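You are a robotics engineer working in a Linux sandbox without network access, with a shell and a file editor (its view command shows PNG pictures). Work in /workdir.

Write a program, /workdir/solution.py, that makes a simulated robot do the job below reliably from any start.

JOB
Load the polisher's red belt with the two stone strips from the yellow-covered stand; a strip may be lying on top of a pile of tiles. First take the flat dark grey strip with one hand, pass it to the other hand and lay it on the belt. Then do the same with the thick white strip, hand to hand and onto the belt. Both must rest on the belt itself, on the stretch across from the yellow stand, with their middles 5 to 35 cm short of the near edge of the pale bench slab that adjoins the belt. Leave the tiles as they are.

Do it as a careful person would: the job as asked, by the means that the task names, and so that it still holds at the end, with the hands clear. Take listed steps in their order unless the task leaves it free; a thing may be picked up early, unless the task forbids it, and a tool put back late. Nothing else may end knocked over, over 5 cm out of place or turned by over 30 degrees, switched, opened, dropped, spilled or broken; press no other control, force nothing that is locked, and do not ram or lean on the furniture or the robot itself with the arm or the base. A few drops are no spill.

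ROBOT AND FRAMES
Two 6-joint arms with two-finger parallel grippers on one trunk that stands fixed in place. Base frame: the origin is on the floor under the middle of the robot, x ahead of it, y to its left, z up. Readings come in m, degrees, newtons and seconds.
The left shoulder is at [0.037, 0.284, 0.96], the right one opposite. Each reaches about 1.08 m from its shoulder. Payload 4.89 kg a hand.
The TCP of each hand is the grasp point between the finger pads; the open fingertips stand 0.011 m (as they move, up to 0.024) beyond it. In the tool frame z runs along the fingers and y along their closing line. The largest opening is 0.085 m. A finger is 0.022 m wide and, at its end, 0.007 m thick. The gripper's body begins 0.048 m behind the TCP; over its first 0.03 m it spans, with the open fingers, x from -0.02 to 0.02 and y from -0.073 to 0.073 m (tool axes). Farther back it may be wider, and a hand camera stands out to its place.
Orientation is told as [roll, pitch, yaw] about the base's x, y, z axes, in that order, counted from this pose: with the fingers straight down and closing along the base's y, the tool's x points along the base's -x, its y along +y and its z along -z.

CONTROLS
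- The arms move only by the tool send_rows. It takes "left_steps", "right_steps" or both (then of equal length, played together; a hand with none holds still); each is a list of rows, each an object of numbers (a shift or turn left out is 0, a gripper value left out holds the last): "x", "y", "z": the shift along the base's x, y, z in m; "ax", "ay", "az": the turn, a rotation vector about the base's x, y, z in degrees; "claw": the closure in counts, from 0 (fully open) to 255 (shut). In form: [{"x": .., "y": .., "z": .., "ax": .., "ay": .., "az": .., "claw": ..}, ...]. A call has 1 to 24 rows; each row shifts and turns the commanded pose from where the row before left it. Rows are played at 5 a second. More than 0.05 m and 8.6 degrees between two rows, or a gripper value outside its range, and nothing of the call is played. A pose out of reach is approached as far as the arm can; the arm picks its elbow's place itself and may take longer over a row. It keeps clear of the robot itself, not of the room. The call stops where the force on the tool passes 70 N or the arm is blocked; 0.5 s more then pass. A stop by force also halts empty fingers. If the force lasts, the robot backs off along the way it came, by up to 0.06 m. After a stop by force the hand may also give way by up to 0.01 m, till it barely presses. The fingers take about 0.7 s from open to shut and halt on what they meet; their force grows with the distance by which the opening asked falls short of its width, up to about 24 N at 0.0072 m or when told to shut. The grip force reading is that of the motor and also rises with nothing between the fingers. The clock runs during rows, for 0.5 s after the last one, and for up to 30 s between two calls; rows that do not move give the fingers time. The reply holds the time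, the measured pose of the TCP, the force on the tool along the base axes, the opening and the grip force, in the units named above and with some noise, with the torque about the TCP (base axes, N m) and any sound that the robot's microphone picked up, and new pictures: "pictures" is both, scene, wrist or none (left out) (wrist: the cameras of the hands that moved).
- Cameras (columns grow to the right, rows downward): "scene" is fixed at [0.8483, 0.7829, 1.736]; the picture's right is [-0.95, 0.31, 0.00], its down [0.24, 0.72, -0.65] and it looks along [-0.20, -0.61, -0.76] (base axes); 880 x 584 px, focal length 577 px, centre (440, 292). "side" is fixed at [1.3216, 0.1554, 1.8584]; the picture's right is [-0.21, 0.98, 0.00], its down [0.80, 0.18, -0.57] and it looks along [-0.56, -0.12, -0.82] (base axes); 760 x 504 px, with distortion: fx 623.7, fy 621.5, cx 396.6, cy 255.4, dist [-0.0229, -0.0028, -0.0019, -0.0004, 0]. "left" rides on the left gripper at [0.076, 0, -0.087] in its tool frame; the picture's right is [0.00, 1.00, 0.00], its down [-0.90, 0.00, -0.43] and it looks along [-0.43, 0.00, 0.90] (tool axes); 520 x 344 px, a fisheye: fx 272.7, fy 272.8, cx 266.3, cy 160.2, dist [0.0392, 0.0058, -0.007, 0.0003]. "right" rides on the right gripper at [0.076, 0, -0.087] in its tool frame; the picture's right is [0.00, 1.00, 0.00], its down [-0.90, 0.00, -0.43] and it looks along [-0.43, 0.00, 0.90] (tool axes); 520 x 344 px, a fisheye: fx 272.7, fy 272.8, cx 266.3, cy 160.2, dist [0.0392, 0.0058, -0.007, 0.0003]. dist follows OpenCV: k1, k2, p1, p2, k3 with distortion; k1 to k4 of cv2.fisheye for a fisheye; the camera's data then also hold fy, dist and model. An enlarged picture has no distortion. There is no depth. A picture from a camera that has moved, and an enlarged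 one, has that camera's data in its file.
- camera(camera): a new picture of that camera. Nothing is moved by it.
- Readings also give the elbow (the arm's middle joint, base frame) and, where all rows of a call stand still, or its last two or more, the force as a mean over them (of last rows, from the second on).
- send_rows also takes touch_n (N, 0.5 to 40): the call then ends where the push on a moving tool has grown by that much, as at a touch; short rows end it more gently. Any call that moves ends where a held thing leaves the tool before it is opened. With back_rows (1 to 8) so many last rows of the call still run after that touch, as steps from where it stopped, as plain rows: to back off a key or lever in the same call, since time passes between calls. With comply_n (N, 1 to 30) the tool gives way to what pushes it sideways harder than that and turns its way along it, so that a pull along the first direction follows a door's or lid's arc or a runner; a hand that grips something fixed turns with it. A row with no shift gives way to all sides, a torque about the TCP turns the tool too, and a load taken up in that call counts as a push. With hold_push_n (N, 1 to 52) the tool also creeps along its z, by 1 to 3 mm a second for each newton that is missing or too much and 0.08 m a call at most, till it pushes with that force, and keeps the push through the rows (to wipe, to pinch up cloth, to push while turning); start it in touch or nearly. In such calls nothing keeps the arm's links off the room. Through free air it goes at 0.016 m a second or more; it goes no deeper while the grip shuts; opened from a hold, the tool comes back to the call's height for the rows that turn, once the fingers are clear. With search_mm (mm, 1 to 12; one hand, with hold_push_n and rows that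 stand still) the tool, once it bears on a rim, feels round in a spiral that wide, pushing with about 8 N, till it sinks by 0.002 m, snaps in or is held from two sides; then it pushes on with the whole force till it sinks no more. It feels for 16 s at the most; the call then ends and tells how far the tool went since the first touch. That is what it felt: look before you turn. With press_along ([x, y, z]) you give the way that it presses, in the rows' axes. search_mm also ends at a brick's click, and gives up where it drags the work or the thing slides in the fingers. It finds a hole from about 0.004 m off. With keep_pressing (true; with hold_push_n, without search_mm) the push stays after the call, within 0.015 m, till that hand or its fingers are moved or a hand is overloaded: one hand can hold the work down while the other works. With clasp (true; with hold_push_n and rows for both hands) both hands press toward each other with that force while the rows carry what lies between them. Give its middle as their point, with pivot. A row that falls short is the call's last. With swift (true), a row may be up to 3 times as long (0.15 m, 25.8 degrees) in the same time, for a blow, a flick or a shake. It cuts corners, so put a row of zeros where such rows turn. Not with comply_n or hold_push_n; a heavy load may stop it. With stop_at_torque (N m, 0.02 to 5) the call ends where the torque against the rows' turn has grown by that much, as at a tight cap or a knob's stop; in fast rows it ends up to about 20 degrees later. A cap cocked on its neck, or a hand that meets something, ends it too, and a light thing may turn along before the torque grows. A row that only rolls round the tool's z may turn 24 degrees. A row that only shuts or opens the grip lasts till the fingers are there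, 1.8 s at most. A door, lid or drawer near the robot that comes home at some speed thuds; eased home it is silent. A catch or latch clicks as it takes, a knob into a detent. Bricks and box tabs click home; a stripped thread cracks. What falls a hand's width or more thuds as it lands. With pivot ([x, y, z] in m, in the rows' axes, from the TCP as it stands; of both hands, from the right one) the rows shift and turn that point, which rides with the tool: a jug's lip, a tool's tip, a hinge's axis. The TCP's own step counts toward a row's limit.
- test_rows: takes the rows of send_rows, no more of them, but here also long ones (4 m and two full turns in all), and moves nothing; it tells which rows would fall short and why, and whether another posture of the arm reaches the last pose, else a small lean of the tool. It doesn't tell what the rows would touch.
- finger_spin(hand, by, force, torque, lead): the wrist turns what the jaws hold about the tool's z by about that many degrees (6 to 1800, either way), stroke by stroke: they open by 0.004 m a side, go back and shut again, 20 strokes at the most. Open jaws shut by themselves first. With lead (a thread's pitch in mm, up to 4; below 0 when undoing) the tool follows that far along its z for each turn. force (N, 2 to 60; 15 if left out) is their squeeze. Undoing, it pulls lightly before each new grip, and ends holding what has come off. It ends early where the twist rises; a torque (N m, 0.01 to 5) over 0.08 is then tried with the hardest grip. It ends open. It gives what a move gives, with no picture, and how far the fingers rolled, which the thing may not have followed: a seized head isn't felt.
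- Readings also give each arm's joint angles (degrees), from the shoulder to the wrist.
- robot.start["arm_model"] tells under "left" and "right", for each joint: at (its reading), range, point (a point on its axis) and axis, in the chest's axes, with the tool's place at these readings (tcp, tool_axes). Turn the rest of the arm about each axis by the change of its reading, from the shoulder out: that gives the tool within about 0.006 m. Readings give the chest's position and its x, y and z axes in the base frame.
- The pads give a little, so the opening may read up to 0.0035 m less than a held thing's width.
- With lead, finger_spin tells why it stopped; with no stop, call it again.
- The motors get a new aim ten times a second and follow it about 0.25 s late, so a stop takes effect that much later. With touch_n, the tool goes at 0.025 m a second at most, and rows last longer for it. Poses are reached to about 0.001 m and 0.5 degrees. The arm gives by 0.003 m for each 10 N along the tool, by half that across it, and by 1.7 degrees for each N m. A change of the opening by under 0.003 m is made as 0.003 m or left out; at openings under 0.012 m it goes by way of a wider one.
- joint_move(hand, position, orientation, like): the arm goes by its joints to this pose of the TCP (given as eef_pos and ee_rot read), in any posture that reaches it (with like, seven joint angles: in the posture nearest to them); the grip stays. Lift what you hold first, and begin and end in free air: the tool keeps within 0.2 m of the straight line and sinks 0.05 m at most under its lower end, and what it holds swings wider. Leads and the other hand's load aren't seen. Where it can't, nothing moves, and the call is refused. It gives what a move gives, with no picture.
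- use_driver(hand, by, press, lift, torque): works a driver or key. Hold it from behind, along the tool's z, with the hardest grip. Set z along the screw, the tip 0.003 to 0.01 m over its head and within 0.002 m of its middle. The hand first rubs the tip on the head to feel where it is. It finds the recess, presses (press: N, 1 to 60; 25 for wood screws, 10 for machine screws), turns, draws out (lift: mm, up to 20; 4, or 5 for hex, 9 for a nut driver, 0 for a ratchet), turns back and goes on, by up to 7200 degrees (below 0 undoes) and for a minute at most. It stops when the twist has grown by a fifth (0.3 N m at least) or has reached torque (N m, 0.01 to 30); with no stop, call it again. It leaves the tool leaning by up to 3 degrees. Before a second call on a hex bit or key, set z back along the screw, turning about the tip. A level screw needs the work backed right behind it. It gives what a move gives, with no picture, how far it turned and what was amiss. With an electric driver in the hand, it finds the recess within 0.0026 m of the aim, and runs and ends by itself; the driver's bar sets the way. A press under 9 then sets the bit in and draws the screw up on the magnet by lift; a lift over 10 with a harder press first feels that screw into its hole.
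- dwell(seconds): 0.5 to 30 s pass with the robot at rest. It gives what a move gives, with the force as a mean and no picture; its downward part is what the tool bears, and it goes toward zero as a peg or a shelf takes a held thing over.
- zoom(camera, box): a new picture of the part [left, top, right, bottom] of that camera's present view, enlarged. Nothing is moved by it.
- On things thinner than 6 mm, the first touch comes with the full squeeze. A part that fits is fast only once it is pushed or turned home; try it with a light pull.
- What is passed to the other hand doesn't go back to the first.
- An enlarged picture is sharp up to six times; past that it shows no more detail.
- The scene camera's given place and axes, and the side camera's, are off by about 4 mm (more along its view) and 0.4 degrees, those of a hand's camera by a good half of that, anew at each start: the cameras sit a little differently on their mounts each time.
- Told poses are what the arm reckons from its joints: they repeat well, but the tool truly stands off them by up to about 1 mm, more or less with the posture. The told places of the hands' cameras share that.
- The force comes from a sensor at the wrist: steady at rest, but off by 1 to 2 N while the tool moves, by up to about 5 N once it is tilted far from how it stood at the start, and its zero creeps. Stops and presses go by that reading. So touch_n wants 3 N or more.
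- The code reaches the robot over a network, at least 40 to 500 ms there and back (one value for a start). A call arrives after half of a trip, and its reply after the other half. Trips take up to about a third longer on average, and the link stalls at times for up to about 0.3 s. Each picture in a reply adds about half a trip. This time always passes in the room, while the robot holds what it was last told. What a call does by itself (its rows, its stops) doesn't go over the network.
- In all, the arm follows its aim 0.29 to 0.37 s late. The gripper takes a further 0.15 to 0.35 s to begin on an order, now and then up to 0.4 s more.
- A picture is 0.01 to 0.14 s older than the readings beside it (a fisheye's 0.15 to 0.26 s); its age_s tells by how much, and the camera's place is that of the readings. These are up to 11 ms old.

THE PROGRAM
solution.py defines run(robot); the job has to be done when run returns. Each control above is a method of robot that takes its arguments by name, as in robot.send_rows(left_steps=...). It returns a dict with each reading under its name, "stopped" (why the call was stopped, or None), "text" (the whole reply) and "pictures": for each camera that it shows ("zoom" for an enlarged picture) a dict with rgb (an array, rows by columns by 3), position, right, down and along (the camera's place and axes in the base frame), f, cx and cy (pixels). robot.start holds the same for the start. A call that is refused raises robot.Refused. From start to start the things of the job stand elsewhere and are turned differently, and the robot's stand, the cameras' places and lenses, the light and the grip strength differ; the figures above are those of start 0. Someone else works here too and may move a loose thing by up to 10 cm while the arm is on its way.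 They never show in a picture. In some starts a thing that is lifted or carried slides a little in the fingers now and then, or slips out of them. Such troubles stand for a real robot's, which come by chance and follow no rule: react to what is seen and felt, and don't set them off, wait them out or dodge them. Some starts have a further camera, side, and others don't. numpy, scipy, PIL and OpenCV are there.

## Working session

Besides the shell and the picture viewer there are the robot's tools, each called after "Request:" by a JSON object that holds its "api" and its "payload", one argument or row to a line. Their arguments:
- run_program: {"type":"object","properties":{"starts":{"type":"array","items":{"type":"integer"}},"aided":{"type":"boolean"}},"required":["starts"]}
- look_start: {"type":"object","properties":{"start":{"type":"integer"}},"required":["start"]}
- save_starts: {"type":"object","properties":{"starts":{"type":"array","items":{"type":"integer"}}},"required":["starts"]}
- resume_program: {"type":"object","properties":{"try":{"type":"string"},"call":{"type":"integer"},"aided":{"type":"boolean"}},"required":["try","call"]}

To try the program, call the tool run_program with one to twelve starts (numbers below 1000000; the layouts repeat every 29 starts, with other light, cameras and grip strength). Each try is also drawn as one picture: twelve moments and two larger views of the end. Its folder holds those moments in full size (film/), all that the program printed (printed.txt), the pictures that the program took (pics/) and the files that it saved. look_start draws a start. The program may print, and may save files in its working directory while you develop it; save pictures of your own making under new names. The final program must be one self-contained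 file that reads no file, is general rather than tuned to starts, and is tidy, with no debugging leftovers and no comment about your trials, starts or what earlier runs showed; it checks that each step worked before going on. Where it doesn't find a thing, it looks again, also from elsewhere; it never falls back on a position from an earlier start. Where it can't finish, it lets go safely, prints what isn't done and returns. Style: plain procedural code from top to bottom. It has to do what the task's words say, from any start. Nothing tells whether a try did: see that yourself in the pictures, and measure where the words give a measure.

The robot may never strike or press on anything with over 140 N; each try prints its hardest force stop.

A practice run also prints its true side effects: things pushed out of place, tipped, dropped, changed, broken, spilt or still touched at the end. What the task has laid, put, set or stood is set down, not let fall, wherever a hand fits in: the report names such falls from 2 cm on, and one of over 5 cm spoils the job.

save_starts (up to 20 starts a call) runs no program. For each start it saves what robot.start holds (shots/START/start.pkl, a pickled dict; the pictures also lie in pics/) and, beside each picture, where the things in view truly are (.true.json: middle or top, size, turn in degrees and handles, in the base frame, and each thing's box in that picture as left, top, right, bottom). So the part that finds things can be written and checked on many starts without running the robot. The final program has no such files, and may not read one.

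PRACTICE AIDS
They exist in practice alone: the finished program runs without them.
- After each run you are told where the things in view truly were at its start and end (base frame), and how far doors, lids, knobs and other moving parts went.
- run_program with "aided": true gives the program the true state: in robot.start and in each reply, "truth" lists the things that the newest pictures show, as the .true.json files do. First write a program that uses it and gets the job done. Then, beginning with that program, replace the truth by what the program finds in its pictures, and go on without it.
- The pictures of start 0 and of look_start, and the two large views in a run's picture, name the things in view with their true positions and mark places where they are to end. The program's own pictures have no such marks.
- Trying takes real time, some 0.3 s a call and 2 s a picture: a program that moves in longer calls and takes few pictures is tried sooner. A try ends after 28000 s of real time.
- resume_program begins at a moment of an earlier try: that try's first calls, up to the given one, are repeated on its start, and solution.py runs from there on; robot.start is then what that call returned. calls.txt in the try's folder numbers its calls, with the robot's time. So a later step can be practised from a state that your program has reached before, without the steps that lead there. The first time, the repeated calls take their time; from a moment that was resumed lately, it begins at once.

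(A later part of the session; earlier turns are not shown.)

Request:
{"api": "run_program", "payload": {
  "starts": [16,19,40,41,42,43,44,46,47,49,50,51],
  "aided": true
}}

```text
start 16: the program ran to its end; ended at 279 s after 135 calls; force stops 0; side effects: none; picture: runs/010_start16/film.png
truly, at the start (base frame, m): broken stone strip middle [0.192, 0.713, 0.806], turned -37.0 degrees; start of the belt top [0.853, 0.208, 0.83], turned -45.0 degrees; stone strip middle [0.32, 0.837, 0.984], turned 45.0 degrees; raw tile middle [0.315, 0.841, 0.964], turned -40.0 degrees; raw tile middle [0.323, 0.847, 0.954], turned -42.0 degrees; raw tile middle [0.318, 0.845, 0.944], turned -43.0 degrees; raw tile middle [0.316, 0.845, 0.934], turned -42.0 degrees; raw tile middle [0.314, 0.843, 0.924], turned -43.0 degrees; raw tile middle [0.322, 0.848, 0.914], turned -43.0 degrees; raw tile middle [0.321, 0.844, 0.904], turned -42.0 degrees; raw tile middle [0.318, 0.84, 0.894], turned -44.0 degrees; raw tile middle [0.317, 0.839, 0.884], turned -42.0 degrees; raw tile middle [0.324, 0.846, 0.874], turned -41.0 degrees; raw tile middle [0.32, 0.844, 0.864], turned -40.0 degrees; raw tile middle [0.318, 0.843, 0.854], turned -41.0 degrees; raw tile middle [0.316, 0.839, 0.845], turned -41.0 degrees
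truly, at the end (base frame, m): broken stone strip middle [0.852, 0.154, 0.836], turned 45.0 degrees; start of the belt top [0.853, 0.208, 0.83], turned -45.0 degrees; stone strip middle [0.818, 0.191, 0.845], turned -135.0 degrees
truly, parts that move: far guide roller turns from 0 (shut) to 360 (open) degrees: 0 at the start, 0 to 0 on the way, 0 at the end; near guide roller turns from 0 (shut) to 360 (open) degrees: 0 at the start, 0 to 0 on the way, 0 at the end; tail drum turns from 0 (shut) to 360 (open) degrees: 0 at the start, 0 to 0 on the way, 0 at the end
Both strips lie on the belt.

start 19: the program ran to its end; ended at 235 s after 130 calls; force stops 0; side effects: none; picture: runs/010_start19/film.png
truly, at the start (base frame, m): broken stone strip middle [0.698, 0.402, 0.806], turned -89.0 degrees; start of the belt top [0.8, -0.406, 0.83], turned -90.0 degrees; stone strip middle [0.869, 0.415, 0.984], turned 0.0 degrees; raw tile middle [0.868, 0.421, 0.964], turned -85.0 degrees; raw tile middle [0.877, 0.42, 0.954], turned -87.0 degrees; raw tile middle [0.873, 0.422, 0.944], turned -88.0 degrees; raw tile middle [0.871, 0.423, 0.934], turned -87.0 degrees; raw tile middle [0.868, 0.423, 0.924], turned -88.0 degrees; raw tile middle [0.877, 0.421, 0.914], turned -88.0 degrees; raw tile middle [0.874, 0.419, 0.904], turned -88.0 degrees; raw tile middle [0.869, 0.419, 0.894], turned -89.0 degrees; raw tile middle [0.868, 0.418, 0.884], turned -87.0 degrees; raw tile middle [0.877, 0.419, 0.874], turned -86.0 degrees; raw tile middle [0.873, 0.42, 0.864], turned -85.0 degrees; raw tile middle [0.871, 0.42, 0.854], turned -86.0 degrees; raw tile middle [0.867, 0.419, 0.845], turned -86.0 degrees
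truly, at the end (base frame, m): broken stone strip middle [0.824, -0.439, 0.836], turned 0.0 degrees; start of the belt top [0.8, -0.406, 0.83], turned -90.0 degrees; stone strip middle [0.825, -0.391, 0.845], turned -179.0 degrees
truly, parts that move: far guide roller turns from 0 (shut) to 360 (open) degrees: 0 at the start, 0 to 0 on the way, 0 at the end; near guide roller turns from 0 (shut) to 360 (open) degrees: 0 at the start, 0 to 0 on the way, 0 at the end
Both strips lie on the belt.

start 40: the program ran to its end; ended at 242 s after 130 calls; force stops 0; side effects: none; picture: runs/010_start40/film.png
truly, at the start (base frame, m): broken stone strip middle [0.683, 0.416, 0.806], turned -100.0 degrees; start of the belt top [0.8, -0.406, 0.83], turned -90.0 degrees; stone strip middle [0.869, 0.415, 0.984], turned 0.0 degrees
truly, at the end (base frame, m): broken stone strip middle [0.826, -0.445, 0.836], turned 0.0 degrees; start of the belt top [0.8, -0.406, 0.83], turned -90.0 degrees; stone strip middle [0.826, -0.395, 0.845], turned 179.0 degrees
truly, parts that move: far guide roller turns from 0 (shut) to 360 (open) degrees: 0 at the start, 0 to 0 on the way, 0 at the end; near guide roller turns from 0 (shut) to 360 (open) degrees: 0 at the start, 0 to 0 on the way, 0 at the end
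Both strips lie on the belt.

start 41: the program ran to its end; ended at 277 s after 130 calls; force stops 0; side effects: none; picture: runs/010_start41/film.png
truly, at the start (base frame, m): broken stone strip middle [0.675, 0.392, 0.806], turned -98.0 degrees; start of the belt top [0.8, -0.406, 0.83], turned -90.0 degrees; stone strip middle [0.869, 0.415, 0.984], turned 0.0 degrees; raw tile middle [0.868, 0.422, 0.964], turned -85.0 degrees; raw tile middle [0.877, 0.42, 0.954], turned -87.0 degrees; raw tile middle [0.873, 0.422, 0.944], turned -88.0 degrees; raw tile middle [0.871, 0.424, 0.934], turned -87.0 degrees; raw tile middle [0.868, 0.424, 0.924], turned -88.0 degrees; raw tile middle [0.877, 0.422, 0.914], turned -88.0 degrees; raw tile middle [0.874, 0.419, 0.904], turned -87.0 degrees; raw tile middle [0.869, 0.419, 0.894], turned -89.0 degrees; raw tile middle [0.868, 0.418, 0.884], turned -87.0 degrees; raw tile middle [0.877, 0.419, 0.874], turned -86.0 degrees; raw tile middle [0.873, 0.421, 0.864], turned -85.0 degrees; raw tile middle [0.871, 0.421, 0.854], turned -86.0 degrees; raw tile middle [0.867, 0.419, 0.845], turned -86.0 degrees
truly, at the end (base frame, m): broken stone strip middle [0.829, -0.44, 0.836], turned 0.0 degrees; start of the belt top [0.8, -0.406, 0.83], turned -90.0 degrees; stone strip middle [0.827, -0.389, 0.845], turned 180.0 degrees
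truly, parts that move: far guide roller turns from 0 (shut) to 360 (open) degrees: 0 at the start, 0 to 0 on the way, 0 at the end; near guide roller turns from 0 (shut) to 360 (open) degrees: 0 at the start, 0 to 0 on the way, 0 at the end
Both strips lie on the belt.

start 42: the program ran to its end; ended at 239 s after 130 calls; force stops 0; side effects: none; picture: runs/010_start42/film.png
truly, at the start (base frame, m): broken stone strip middle [0.711, 0.472, 0.806], turned -93.0 degrees; start of the belt top [0.8, -0.406, 0.83], turned -90.0 degrees; stone strip middle [0.869, 0.415, 0.984], turned 0.0 degrees
truly, at the end (base frame, m): broken stone strip middle [0.825, -0.437, 0.836], turned 0.0 degrees; start of the belt top [0.8, -0.406, 0.83], turned -90.0 degrees; stone strip middle [0.825, -0.387, 0.845], turned 180.0 degrees
truly, parts that move: far guide roller turns from 0 (shut) to 360 (open) degrees: 0 at the start, 0 to 0 on the way, 0 at the end; near guide roller turns from 0 (shut) to 360 (open) degrees: 0 at the start, 0 to 0 on the way, 0 at the end
Both strips lie on the belt.

start 43: the program ran to its end; ended at 257 s after 129 calls; force stops 0; side effects: none; picture: runs/010_start43/film.png
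truly, at the start (base frame, m): broken stone strip middle [0.684, 0.391, 0.806], turned 75.0 degrees; start of the belt top [0.8, -0.406, 0.83], turned -90.0 degrees; stone strip middle [0.869, 0.415, 0.984], turned 0.0 degrees
truly, at the end (base frame, m): broken stone strip middle [0.821, -0.441, 0.836], turned -180.0 degrees; start of the belt top [0.8, -0.406, 0.83], turned -90.0 degrees; stone strip middle [0.824, -0.391, 0.845], turned 180.0 degrees
truly, parts that move: far guide roller turns from 0 (shut) to 360 (open) degrees: 0 at the start, 0 to 0 on the way, 0 at the end; near guide roller turns from 0 (shut) to 360 (open) degrees: 0 at the start, 0 to 0 on the way, 0 at the end
Both strips lie on the belt.

start 44: the program ran to its end; ended at 303 s after 154 calls; force stops 0; side effects: none; picture: runs/010_start44/film.png
truly, at the start (base frame, m): broken stone strip middle [0.739, 0.333, 0.806], turned -86.0 degrees; start of the belt top [0.85, -0.456, 0.83], turned -90.0 degrees; stone strip middle [0.919, 0.365, 0.984], turned 0.0 degrees
truly, at the end (base frame, m): broken stone strip middle [0.871, -0.49, 0.836], turned 0.0 degrees; start of the belt top [0.85, -0.456, 0.83], turned -90.0 degrees; stone strip middle [0.87, -0.44, 0.845], turned 180.0 degrees
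truly, parts that move: far guide roller turns from 0 (shut) to 360 (open) degrees: 0 at the start, 0 to 0 on the way, 0 at the end; near guide roller turns from 0 (shut) to 360 (open) degrees: 0 at the start, 0 to 0 on the way, 0 at the end
Both strips lie on the belt.

start 46: the program ran to its end; ended at 236 s after 130 calls; force stops 0; side effects: none; picture: runs/010_start46/film.png
truly, at the start (base frame, m): broken stone strip middle [0.732, 0.47, 0.806], turned -84.0 degrees; start of the belt top [0.85, -0.356, 0.83], turned -90.0 degrees; stone strip middle [0.919, 0.465, 0.984], turned 0.0 degrees; raw tile middle [0.918, 0.471, 0.964], turned -85.0 degrees; raw tile middle [0.927, 0.47, 0.954], turned -87.0 degrees; raw tile middle [0.923, 0.472, 0.944], turned -88.0 degrees; raw tile middle [0.921, 0.473, 0.934], turned -87.0 degrees; raw tile middle [0.918, 0.473, 0.924], turned -88.0 degrees; raw tile middle [0.927, 0.471, 0.914], turned -88.0 degrees; raw tile middle [0.924, 0.469, 0.904], turned -88.0 degrees; raw tile middle [0.919, 0.469, 0.894], turned -89.0 degrees; raw tile middle [0.918, 0.468, 0.884], turned -87.0 degrees; raw tile middle [0.927, 0.469, 0.874], turned -86.0 degrees; raw tile middle [0.923, 0.47, 0.864], turned -85.0 degrees; raw tile middle [0.921, 0.47, 0.854], turned -86.0 degrees; raw tile middle [0.917, 0.469, 0.845], turned -86.0 degrees
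truly, at the end (base frame, m): broken stone strip middle [0.874, -0.389, 0.836], turned -1.0 degrees; start of the belt top [0.85, -0.356, 0.83], turned -90.0 degrees; stone strip middle [0.875, -0.339, 0.845], turned 180.0 degrees
truly, parts that move: far guide roller turns from 0 (shut) to 360 (open) degrees: 0 at the start, 0 to 0 on the way, 0 at the end; near guide roller turns from 0 (shut) to 360 (open) degrees: 0 at the start, 0 to 0 on the way, 0 at the end
Both strips lie on the belt.

start 47: the program ran to its end; ended at 346 s after 156 calls; force stops 0; side effects: none; picture: runs/010_start47/film.png
truly, at the start (base frame, m): broken stone strip middle [0.667, 0.356, 0.806], turned -100.0 degrees; start of the belt top [0.8, -0.456, 0.83], turned -90.0 degrees; stone strip middle [0.869, 0.365, 0.984], turned 0.0 degrees; raw tile middle [0.868, 0.371, 0.964], turned -85.0 degrees; raw tile middle [0.877, 0.37, 0.954], turned -87.0 degrees; raw tile middle [0.873, 0.372, 0.944], turned -88.0 degrees
truly, at the end (base frame, m): broken stone strip middle [0.827, -0.491, 0.836], turned 0.0 degrees; start of the belt top [0.8, -0.456, 0.83], turned -90.0 degrees; stone strip middle [0.826, -0.44, 0.845], turned 180.0 degrees
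truly, parts that move: far guide roller turns from 0 (shut) to 360 (open) degrees: 0 at the start, 0 to 0 on the way, 0 at the end; near guide roller turns from 0 (shut) to 360 (open) degrees: 0 at the start, 0 to 0 on the way, 0 at the end
Both strips lie on the belt.

start 49: the program ran to its end; ended at 230 s after 129 calls; force stops 0; side effects: none; picture: runs/010_start49/film.png
truly, at the start (base frame, m): broken stone strip middle [0.721, 0.421, 0.806], turned -76.0 degrees; start of the belt top [0.85, -0.406, 0.83], turned -90.0 degrees; stone strip middle [0.919, 0.415, 0.984], turned 0.0 degrees
truly, at the end (base frame, m): broken stone strip middle [0.877, -0.441, 0.836], turned 180.0 degrees; start of the belt top [0.85, -0.406, 0.83], turned -90.0 degrees; stone strip middle [0.878, -0.392, 0.845], turned 179.0 degrees
truly, parts that move: far guide roller turns from 0 (shut) to 360 (open) degrees: 0 at the start, 0 to 0 on the way, 0 at the end; near guide roller turns from 0 (shut) to 360 (open) degrees: 0 at the start, 0 to 0 on the way, 0 at the end
Both strips lie on the belt.

start 50: the program ran to its end; ended at 276 s after 153 calls; force stops 0; side effects: none; picture: runs/010_start50/film.png
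truly, at the start (base frame, m): broken stone strip middle [0.676, 0.395, 0.806], turned 101.0 degrees; start of the belt top [0.8, -0.406, 0.83], turned -90.0 degrees; stone strip middle [0.869, 0.415, 0.984], turned 0.0 degrees
truly, at the end (base frame, m): broken stone strip middle [0.822, -0.442, 0.836], turned 0.0 degrees; start of the belt top [0.8, -0.406, 0.83], turned -90.0 degrees; stone strip middle [0.819, -0.391, 0.845], turned 179.0 degrees
truly, parts that move: far guide roller turns from 0 (shut) to 360 (open) degrees: 0 at the start, 0 to 0 on the way, 0 at the end; near guide roller turns from 0 (shut) to 360 (open) degrees: 0 at the start, 0 to 0 on the way, 0 at the end
Both strips lie on the belt.

start 51: the program ran to its end; ended at 229 s after 130 calls; force stops 0; side effects: none; picture: runs/010_start51/film.png
truly, at the start (base frame, m): broken stone strip middle [0.681, 0.391, 0.806], turned 102.0 degrees; start of the belt top [0.8, -0.406, 0.83], turned -90.0 degrees; stone strip middle [0.869, 0.415, 0.984], turned 0.0 degrees
truly, at the end (base frame, m): broken stone strip middle [0.826, -0.441, 0.836], turned 180.0 degrees; start of the belt top [0.8, -0.406, 0.83], turned -90.0 degrees; stone strip middle [0.826, -0.391, 0.845], turned -180.0 degrees
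truly, parts that move: far guide roller turns from 0 (shut) to 360 (open) degrees: 0 at the start, 0 to 0 on the way, 0 at the end; near guide roller turns from 0 (shut) to 360 (open) degrees: 0 at the start, 0 to 0 on the way, 0 at the end
Both strips lie on the belt.
```

```bash
cd /workdir; ls; ls runs | tail -20; wc -l src/*; cat build.sh dev.sh
```

```text
base.py
build.sh
cam.py
col.py
collect1.py
dbg.py
dev.sh
kin.py
lib.py
logs.py
lp.py
mont.py
pics
pm.py
runs
shots
slides.py
solution.py
src
start0
t0.py
t1.py
t2.py
t3.py
t4.py
t5.py
t6.py
t7.py
t8.py
tab.py
v
007_start9
008_start3
009_start12
009_start13
009_start16
009_start19
009_start3
009_start4
010_start16
010_start19
010_start40
010_start41
010_start42
010_start43
010_start44
010_start46
010_start47
010_start49
010_start50
010_start51
  109 src/a_head.py
  190 src/b_see.py
   77 src/c_room.py
   91 src/d_move.py
   71 src/e_plan.py
  240 src/f_job.py
  778 total
cat src/[a-z]_*.py > ${1:-lib.py}
sh build.sh; cat lib.py dbg.py > solution.py; python -c "import solution"
```

```bash
cd /workdir; cat src/a_head.py src/b_see.py src/c_room.py
```

```text
"""Load the polisher's belt with the dark and the white stone strip, each passed from hand to hand.

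A hand's pose is [x, y, z, yaw, lean]: lean tips the hand back toward its camera.
A strip's pose is [x, y, z, yaw, pitch] of its middle. Metres and degrees throughout.
"""
import itertools

import cv2
import numpy as np
from scipy import ndimage
from scipy.spatial import cKDTree
from scipy.spatial.transform import Rotation

# Size is length, width, thickness. Each strip stands out, darker or brighter, in one colour channel.
# The lane is its distance from the belt's centre line, counted toward the stand.
DARK = {"name": "dark grey strip", "size": (0.201, 0.020, 0.012), "channel": 0, "sign": -1,
        "least_score": 0.48, "grip_offsets": (0.03, 0.045, 0.06, 0.075), "lane": -0.026}
WHITE = {"name": "white strip", "size": (0.239, 0.026, 0.030), "channel": 2, "sign": 1,
         "least_score": 0.41, "grip_offsets": (0.03, 0.04), "lane": 0.024}

UP = np.array([0.0, 0.0, 1.0])
SIDE = {"left": 1, "right": -1}
SHOULDER_Y = 0.284
FULL_OPENING = 0.085
LEAN = 18.0            # leaning apart, both hands fit on one strip
TAKER_OFFSET = 0.03    # the second hand grips this far from the strip's middle
TAKER_DEPTH = 0.003    # and its fingertips reach this far under the strip
PASS_AHEAD = 0.52      # the strips change hands this far in front of the robot

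latest = {}


class Unfinished(Exception):
    """A step cannot be completed."""


# ---------------------------------------------------------------- geometry

def heading(yaw):
    return np.array([np.cos(np.radians(yaw)), np.sin(np.radians(yaw)), 0.0])


def wrap(angle, period=360.0):
    return (angle + period / 2) % period - period / 2


def shifted(pose, shift):
    return np.array([*(pose[:3] + shift), *pose[3:]])


def strip_axes(poses):
    """Length, width and thickness directions of strip poses, as the columns of matrices."""
    poses = np.asarray(poses, float)
    angles = np.stack([-poses[..., 4], poses[..., 3]], -1)
    return Rotation.from_euler("yz", angles, degrees=True).as_matrix()


def tool_axes(pose):
    return strip_axes(pose) @ np.diag([-1.0, 1.0, -1.0])


def backed_off(pose, distance):
    return shifted(pose, -distance * tool_axes(pose)[:, 2])


def read_pose(readings, hand):
    """Place and axes of a tool as the readings tell them."""
    turn = Rotation.from_euler("xyz", readings[hand + "_ee_rot"], degrees=True).as_matrix()
    return np.array(readings[hand + "_eef_pos"], float), turn @ np.diag([-1.0, 1.0, -1.0])


def box_points(low, high, spacing):
    sides = [np.linspace(a, b, int(np.ceil((b - a) / spacing)) + 1) for a, b in zip(low, high)]
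    return np.stack(np.meshgrid(*sides), -1).reshape(-1, 3)


def strip_points(strip, pose):
    half = np.array(strip["size"]) / 2
    return pose[:3] + box_points(-half, half, 0.01) @ strip_axes(pose).T


def finger_reach(opening):
    """How far the fingertips stand beyond the TCP; they swing forward as they shut."""
    return np.interp(opening, [0.02, 0.032, 0.045, 0.065, 0.085], [0.024, 0.023, 0.0215, 0.0175, 0.011])


def tip_drop(opening, lean):
    """How far the lowest corner of a fingertip lies under the TCP."""
    lean = np.radians(abs(lean))
    return finger_reach(opening) * np.cos(lean) + 0.011 * np.sin(lean)


def finger_points(opening, spacing):
    """Points that fill the fingers and the palm, in tool axes."""
    pad, tip = opening / 2, finger_reach(opening)
    finger = np.vstack([box_points((-0.011, pad, tip - 0.038), (0.011, pad + 0.013, tip), spacing),
                        box_points((-0.018, pad, tip - 0.062), (0.018, pad + 0.033, tip - 0.038), spacing)])
    palm = box_points((-0.02, -0.068, -0.09), (0.02, 0.068, -0.045), spacing)
    return np.vstack([finger, finger * [1, -1, 1], palm])


def hand_points(opening):
    """Points on the whole hand with its camera and wrist, in tool axes."""
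    wrist = [0.04 * heading(a) - z * UP for a in range(0, 360, 20) for z in np.arange(0.09, 0.31, 0.012)]
    camera = box_points((0.04, -0.018, -0.12), (0.1, 0.018, -0.075), 0.012)
    plug = box_points((-0.056, -0.018, -0.12), (-0.04, 0.018, -0.075), 0.012)
    return np.vstack([finger_points(opening, 0.012), wrist, camera, plug])


# ---------------------------------------------------------------- pictures

def project(view, points):
    """Pixels of points in the base frame; far outside the picture if the camera can't see them."""
    rays = np.asarray(points, np.float32) - view["position"].astype(np.float32)
    x, y, z = (rays @ np.asarray(view[axis], np.float32) for axis in ("right", "down", "along"))
    k = [float(value) for value in view.get("dist", np.zeros(5))]
    if view.get("model") == "fisheye":
        radius = np.hypot(x, y) + 1e-9
        angle = np.arctan2(radius, z)
        a2 = angle * angle
        scale = angle * (1 + a2 * (k[0] + a2 * (k[1] + a2 * (k[2] + a2 * k[3])))) / radius
        x, y, ahead = x * scale, y * scale, angle < 1.35
    else:
        x, y = x / np.maximum(z, 0.01), y / np.maximum(z, 0.01)
        r2 = x * x + y * y
        scale, ahead = 1 + r2 * (k[0] + r2 * (k[1] + r2 * k[4])), (z > 0.01) & (r2 < 2)
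        x, y = (x * scale + 2 * k[2] * x * y + k[3] * (r2 + 2 * x * x),
                y * scale + 2 * k[3] * x * y + k[2] * (r2 + 2 * y * y))
    columns = np.where(ahead, view["f"] * x + view["cx"], -1000)
    rows = np.where(ahead, view.get("fy", view["f"]) * y + view["cy"], -1000)
    return columns.astype(np.float32), rows.astype(np.float32)


def sample(view, layer, points):
    """Values of one of a view's layers at a table of points; NaN where they aren't seen."""
    return cv2.remap(view[layer], *project(view, points), cv2.INTER_LINEAR, borderValue=(np.nan,) * 4)


def make_view(picture, readings):
    """A picture with its layers: log colour, yellow and red, all blanked where fingers are in the way."""
    view = dict(picture, position=np.asarray(picture["position"], float))
    rgb = cv2.GaussianBlur(np.asarray(picture["rgb"], np.float32), (0, 0), 0.8)
    hidden = np.zeros(rgb.shape[:2], np.uint8)
    for hand in SIDE:
        place, axes = read_pose(readings, hand)
        points = place + finger_points(readings[hand + "_opening"], 0.004) @ axes.T
        radii = 0.002 * view["f"] / np.linalg.norm(points - view["position"], axis=1)
        for column, row, radius in zip(*project(view, points), radii):
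            cv2.circle(hidden, (int(column), int(row)), int(radius + 1), 1, -1)
    hue, saturation, value = cv2.split(cv2.cvtColor(rgb, cv2.COLOR_RGB2HSV))
    view["yellow"] = ((hue > 40) & (hue < 80) & (saturation > 0.16) & (value > 90)).astype(np.float32)
    view["red"] = ((abs(wrap(hue - 345)) < 18) & (saturation > 0.45) & (value > 60)).astype(np.float32)
    view["ground"] = view["yellow"] + view["red"]
    view["colour"] = np.log(rgb + 12)
    for layer in ("yellow", "red", "ground", "colour"):
        view[layer][hidden > 0] = np.nan
    return view


def plane(centre, yaw, half_length, half_width, cell):
    """A level grid of points: rows run across the heading, columns along it."""
    along = np.arange(-half_length, half_length + cell / 2, cell)
    across = np.arange(-half_width, half_width + cell / 2, cell)
    return centre + along[None, :, None] * heading(yaw) + across[:, None, None] * heading(yaw + 90)


def inside(area, grid):
    """Which points of a grid along the base's axes lie in a convex area."""
    corners = np.round((area - grid[0, 0, :2]) / (grid[0, 1, 0] - grid[0, 0, 0])).astype(np.int32)
    return cv2.fillConvexPoly(np.zeros(grid.shape[:2], np.uint8), corners, 1)


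def mean_seen(layers, least=1):
    """Mean over the first axis of what is seen; NaN where fewer than `least` values are."""
    layers = np.asarray(layers)
    count = np.isfinite(layers).sum(0)
    return np.where(count >= least, np.nansum(layers, 0) / np.maximum(count, 1), np.nan).astype(np.float32)


# ---------------------------------------------------------------- finding a strip

def outline_contrast(view, strip, poses, gap):
    """Colour step across the silhouette of a strip in each pose: 20 points on each side, 3 on each end."""
    half = np.array(strip["size"]) / 2
    rim = [(a * half[0], s * half[1], 0, s) for s in (-1, 1) for a in np.linspace(-0.95, 0.95, 20)]
    rim += [(s * half[0], a * half[1], s, 0) for s in (-1, 1) for a in (-0.5, 0, 0.5)]
    spot, outward = np.hsplit(np.array(rim), 2)
    axes = strip_axes(poses)
    flat, upward = axes[:, :, :2].transpose(0, 2, 1), axes[:, None, :, 2]
    eye = np.einsum("nij,nj->ni", flat, view["position"] - poses[:, :3])
    face_shows = ((eye[:, None] - spot) * outward).sum(-1, keepdims=True) > 0
    points = poses[:, None, :3] + spot @ flat + np.where(face_shows, -half[2], half[2]) * upward
    sight = points - view["position"]
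    normal = np.cross(sight, np.cross(upward, outward @ flat))
    reach = np.maximum(gap, 1.5 / view["f"] * np.linalg.norm(sight, axis=-1, keepdims=True))
    normal *= reach / np.linalg.norm(normal, axis=-1, keepdims=True)
    step = sample(view, "colour", points - normal) - sample(view, "colour", points + normal)
    return np.sqrt((step ** 2).mean(-1))


def outline_score(views, strip, poses, gap):
    """0 to 1 for each pose: how well the strip's outline, both of its sides at once, shows in the pictures."""
    spine = np.linspace([-0.475, 0, 0.5], [0.475, 0, 0.5], 20) * strip["size"]
    spine = poses[:, None, :3] + spine @ strip_axes(poses).transpose(0, 2, 1)
    total, weight = 0.0, 0.0
    for view in views:
        contrast = outline_contrast(view, strip, poses, gap)
        edge = contrast / (contrast + 0.12)
        stone = 1 - sample(view, "ground", spine)
        marks = np.hstack([np.sqrt(edge[:, :20] * edge[:, 20:40]) * stone, edge[:, 40:]])
        total = total + np.nansum(marks, 1)
        weight = weight + 0.7 * np.isfinite(marks).sum(1) + 0.3 * marks.shape[1]
    return total / weight


def best_nearby(views, strip, pose, offsets, gap):
    """The best fit, with its score, among all combinations of offsets along, across, up, in yaw and in pitch."""
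    pattern = np.array(list(itertools.product(*offsets)), float)
    poses = pose + np.hstack([pattern[:, :3] @ strip_axes(pose).T, pattern[:, 3:]])
    scores = outline_score(views, strip, poses, gap)
    return poses[np.argmax(scores)], float(scores.max())


def refine(views, strip, pose, free_height):
    """Climb from a rough pose of a lying strip to the one that fits best."""
    for step, gap in ((0.004, 0.005), (0.002, 0.0035), (0.001, 0.002)):
        steps = np.array([0, -step, step])
        for _ in range(4):
            pose, _ = best_nearby(views, strip, pose, ([0], steps, steps if free_height else [0], steps * 500, [0]), gap)
        pose, score = best_nearby(views, strip, pose, (np.arange(-12, 13) * step, [0], [0], [0], [0]), gap)
    return pose, score


def ridge_candidates(views, strip, area, levels):
    """Poses in an area at which the pictures, overlaid at the height of the strip's top, show a bar of its size."""
    length, width, thickness = strip["size"]
    cell = 0.003
    flank, run = round((width / 2 + 0.006) / cell), round((length - 0.012) / cell) | 1
    centre, radius = cv2.minEnclosingCircle(area)
    radius += length / 2
    found = []
    for level in levels:
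        grid = plane(np.array([*centre, level + thickness]), 0, radius, radius, cell)
        layers = [strip["sign"] * sample(view, "colour", grid)[..., strip["channel"]] - 0.3 * sample(view, "ground", grid)
                  for view in views]
        overlay = mean_seen(layers)
        layers = [layer - np.nan_to_num(mean_seen((layer - overlay).ravel())) for layer in layers]
        overlay = mean_seen(layers, least=(len(views) + 1) // 2)
        allowed = inside(area, grid)
        middle = (len(grid) - 1) / 2
        for yaw in range(0, 180, 3):
            turn = cv2.getRotationMatrix2D((middle, middle), yaw, 1)
            image = cv2.warpAffine(overlay, turn, overlay.shape, borderValue=np.nan)
            inner = np.minimum(np.roll(image, flank - 3, 0), np.roll(image, 3 - flank, 0))
            ridge = inner - np.maximum(np.roll(image, flank, 0), np.roll(image, -flank, 0))
            response = cv2.blur(np.nan_to_num(ridge / (abs(ridge) + 0.1)), (run, 1))
            _, strength, _, (column, row) = cv2.minMaxLoc(response * cv2.warpAffine(allowed, turn, overlay.shape))
            place = grid[0, 0] + radius * np.array([1, 1, 0]) - UP * thickness / 2
            place += cell * ((column - middle) * heading(yaw) + (row - middle) * heading(yaw + 90))
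            found.append((strength, np.array([*place, yaw, 0])))
    chosen = []
    for _, pose in sorted(found, key=lambda entry: -entry[0])[:300]:
        if len(chosen) < 10 and not any(same_place(pose, other, 0.012, 8) for other in chosen):
            chosen.append(pose)
    return chosen


def same_place(pose, other, shift, turn):
    """Whether two strip poses agree; along the strip they may differ three times as much."""
    gap = (pose - other)[:3] @ strip_axes(other) / [3, 1, 1]
    return np.linalg.norm(gap) < shift and abs(wrap(pose[3] - other[3], 180)) < turn


def find_strip(views, strip, area, levels):
    """The pose of a strip that lies in an area on one of the levels, or None."""
    fits = [refine(views, strip, pose, len(levels) > 1) for pose in ridge_candidates(views, strip, area, levels)]
    fits = [(pose, score) for pose, score in fits
            if score >= strip["least_score"] and cv2.pointPolygonTest(area, tuple(pose[:2]), False) >= 0]
    return max(fits, key=lambda fit: fit[1])[0] if fits else None


def still_there(view, strip, pose):
    """A strip's pose, corrected by a close look; None if it no longer lies there."""
    seen, score = refine([view], strip, pose, False)
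    return seen if score > 0.52 and same_place(seen, pose, 0.01, 4) else None


def held_pose(before, after, strip, expected):
    """How a strip sits in the fingers, from two pictures of one place, without it and with it; None if not seen."""
    change = after["colour"] - before["colour"]
    change = np.sqrt(((change - np.nanmedian(change, (0, 1))) ** 2).mean(-1, keepdims=True))
    views = [dict(after, colour=(change / (change + 0.06)).repeat(3, -1))]
    wide = np.arange(-0.064, 0.065, 0.008), [0], np.arange(-0.03, 0.009, 0.002), [0], np.arange(-30, 7, 1.5)
    narrow = np.arange(-8, 9, 2) / 1000, [0], np.arange(-4, 5) / 1000, [0], np.arange(-2, 2.1, 0.5)
    pose, _ = best_nearby(views, strip, expected, wide, 0.004)
    pose, score = best_nearby(views, strip, pose, narrow, 0.0025)
    # A strip can only sink and droop in the fingers.
    pose[[2, 4]] = np.minimum(pose, expected)[[2, 4]]
    return pose if score > 0.35 else None


# ---------------------------------------------------------------- finding the belt, the slab and the stand

def best_level(views, layer, centre, radius, levels):
    """The height at which the patches of a colour cover each other best in the pictures."""
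    def agreement(level):
        grid = plane(np.array([*centre[:2], level]), 0, radius, radius, radius / 100)
        layers = np.array([sample(view, layer, grid) for view in views])
        count, total = np.isfinite(layers).sum(0), np.nansum(layers, 0)
        return (total ** 2 - np.nansum(layers ** 2, 0)).sum() / ((total * (count - 1)).sum() + 1)
    return float(max(levels, key=agreement))


def largest_patch(views, layer, centre, radius, bridge):
    """Points of the largest patch of a colour at the height of `centre`; gaps of `bridge` cm don't part it."""
    grid = plane(centre, 0, radius, radius, 0.01)
    covered = mean_seen([sample(view, layer, grid) for view in views], least=min(2, len(views))) > 0.6
    covered &= np.linalg.norm(grid - centre, axis=-1) < radius
    labels = ndimage.label(ndimage.binary_dilation(covered, iterations=bridge // 2))[0] * covered
    sizes = np.bincount(labels.ravel(), minlength=2)[1:]
    return grid[labels == np.argmax(sizes) + 1] if sizes.max() > 100 else None


def long_axis(points):
    """Heading of the length of a patch, pointing away from the robot."""
    middle = points.mean(0)
    axis = np.linalg.svd(points - middle, full_matrices=False)[2][0]
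    axis *= np.sign(axis[:2] @ middle[:2])
    return np.degrees(np.arctan2(axis[1], axis[0]))


def rough_layout(views):
    """Patches of the belt and of the stand, or None."""
    centre = UP * best_level(views, "red", np.zeros(3), 1.25, np.arange(0.6, 1.05, 0.01))
    belt = largest_patch(views, "red", centre, 1.25, 4)
    stand = largest_patch(views, "yellow", centre, 1.25, 20)
    return None if belt is None or stand is None else (belt, stand)


def fit_belt(views, centre, yaw):
    """A point on the centre line of the belt's top and the belt's heading, or None."""
    level = best_level(views, "red", centre, 0.25, centre[2] + np.arange(-0.04, 0.04, 0.002))
    grid = plane(np.array([*centre[:2], level]), yaw, 0.25, 0.12, 0.002)
    red = mean_seen([sample(view, "red", grid) for view in views]) > 0.5
    widths = red.sum(0)
    whole = (abs(widths - np.percentile(widths, 70)) <= 1.5) & (widths > 40)
    if whole.sum() < 100:
        return None
    middles = (grid * red[..., None]).sum(0)[whole] / widths[whole, None]
    return middles.mean(0), long_axis(middles)


def slab_edge(views, start, yaw, toward):
    """How far along the belt from `start` the dark floor beside it gives way to the pale slab, or None."""
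    cell, span = 0.005, 20
    band = plane(start + 0.22 * toward - 0.03 * UP, yaw, 0.7, 0.04, cell)
    kernel = np.repeat([1.0, -1.0], span) / span
    profiles = [mean_seen(sample(view, "colour", band).min(-1)) for view in views]
    steps = np.nan_to_num(mean_seen([np.convolve(profile, kernel, "same") for profile in profiles], least=2))
    distances = (band.mean(0) - start) @ heading(yaw)
    steps[(distances < 0) | (distances > 0.6)] = 0
    return distances[np.argmax(steps)] if steps.max() > 0.25 else None


def obstacle_points(views, area, base, top):
    """Points of whatever may stand on the stand: a line of sight that ends on yellow passes through free air."""
    centre, radius = cv2.minEnclosingCircle(area)
    grid = plane(np.array([*centre, base]), 0, radius, radius, 0.007)
    solid = inside(area, grid) > 0
    points = [np.empty((0, 3))]
    for rise in np.arange(0.012, top - base, 0.01):
        layer = grid + UP * rise
        solid &= np.nan_to_num([sample(view, "yellow", layer) for view in views]).max(0) < 0.9
        solid = ndimage.binary_opening(solid, np.ones((6, 6)))
        points.append(layer[solid])
    return np.vstack(points)
```

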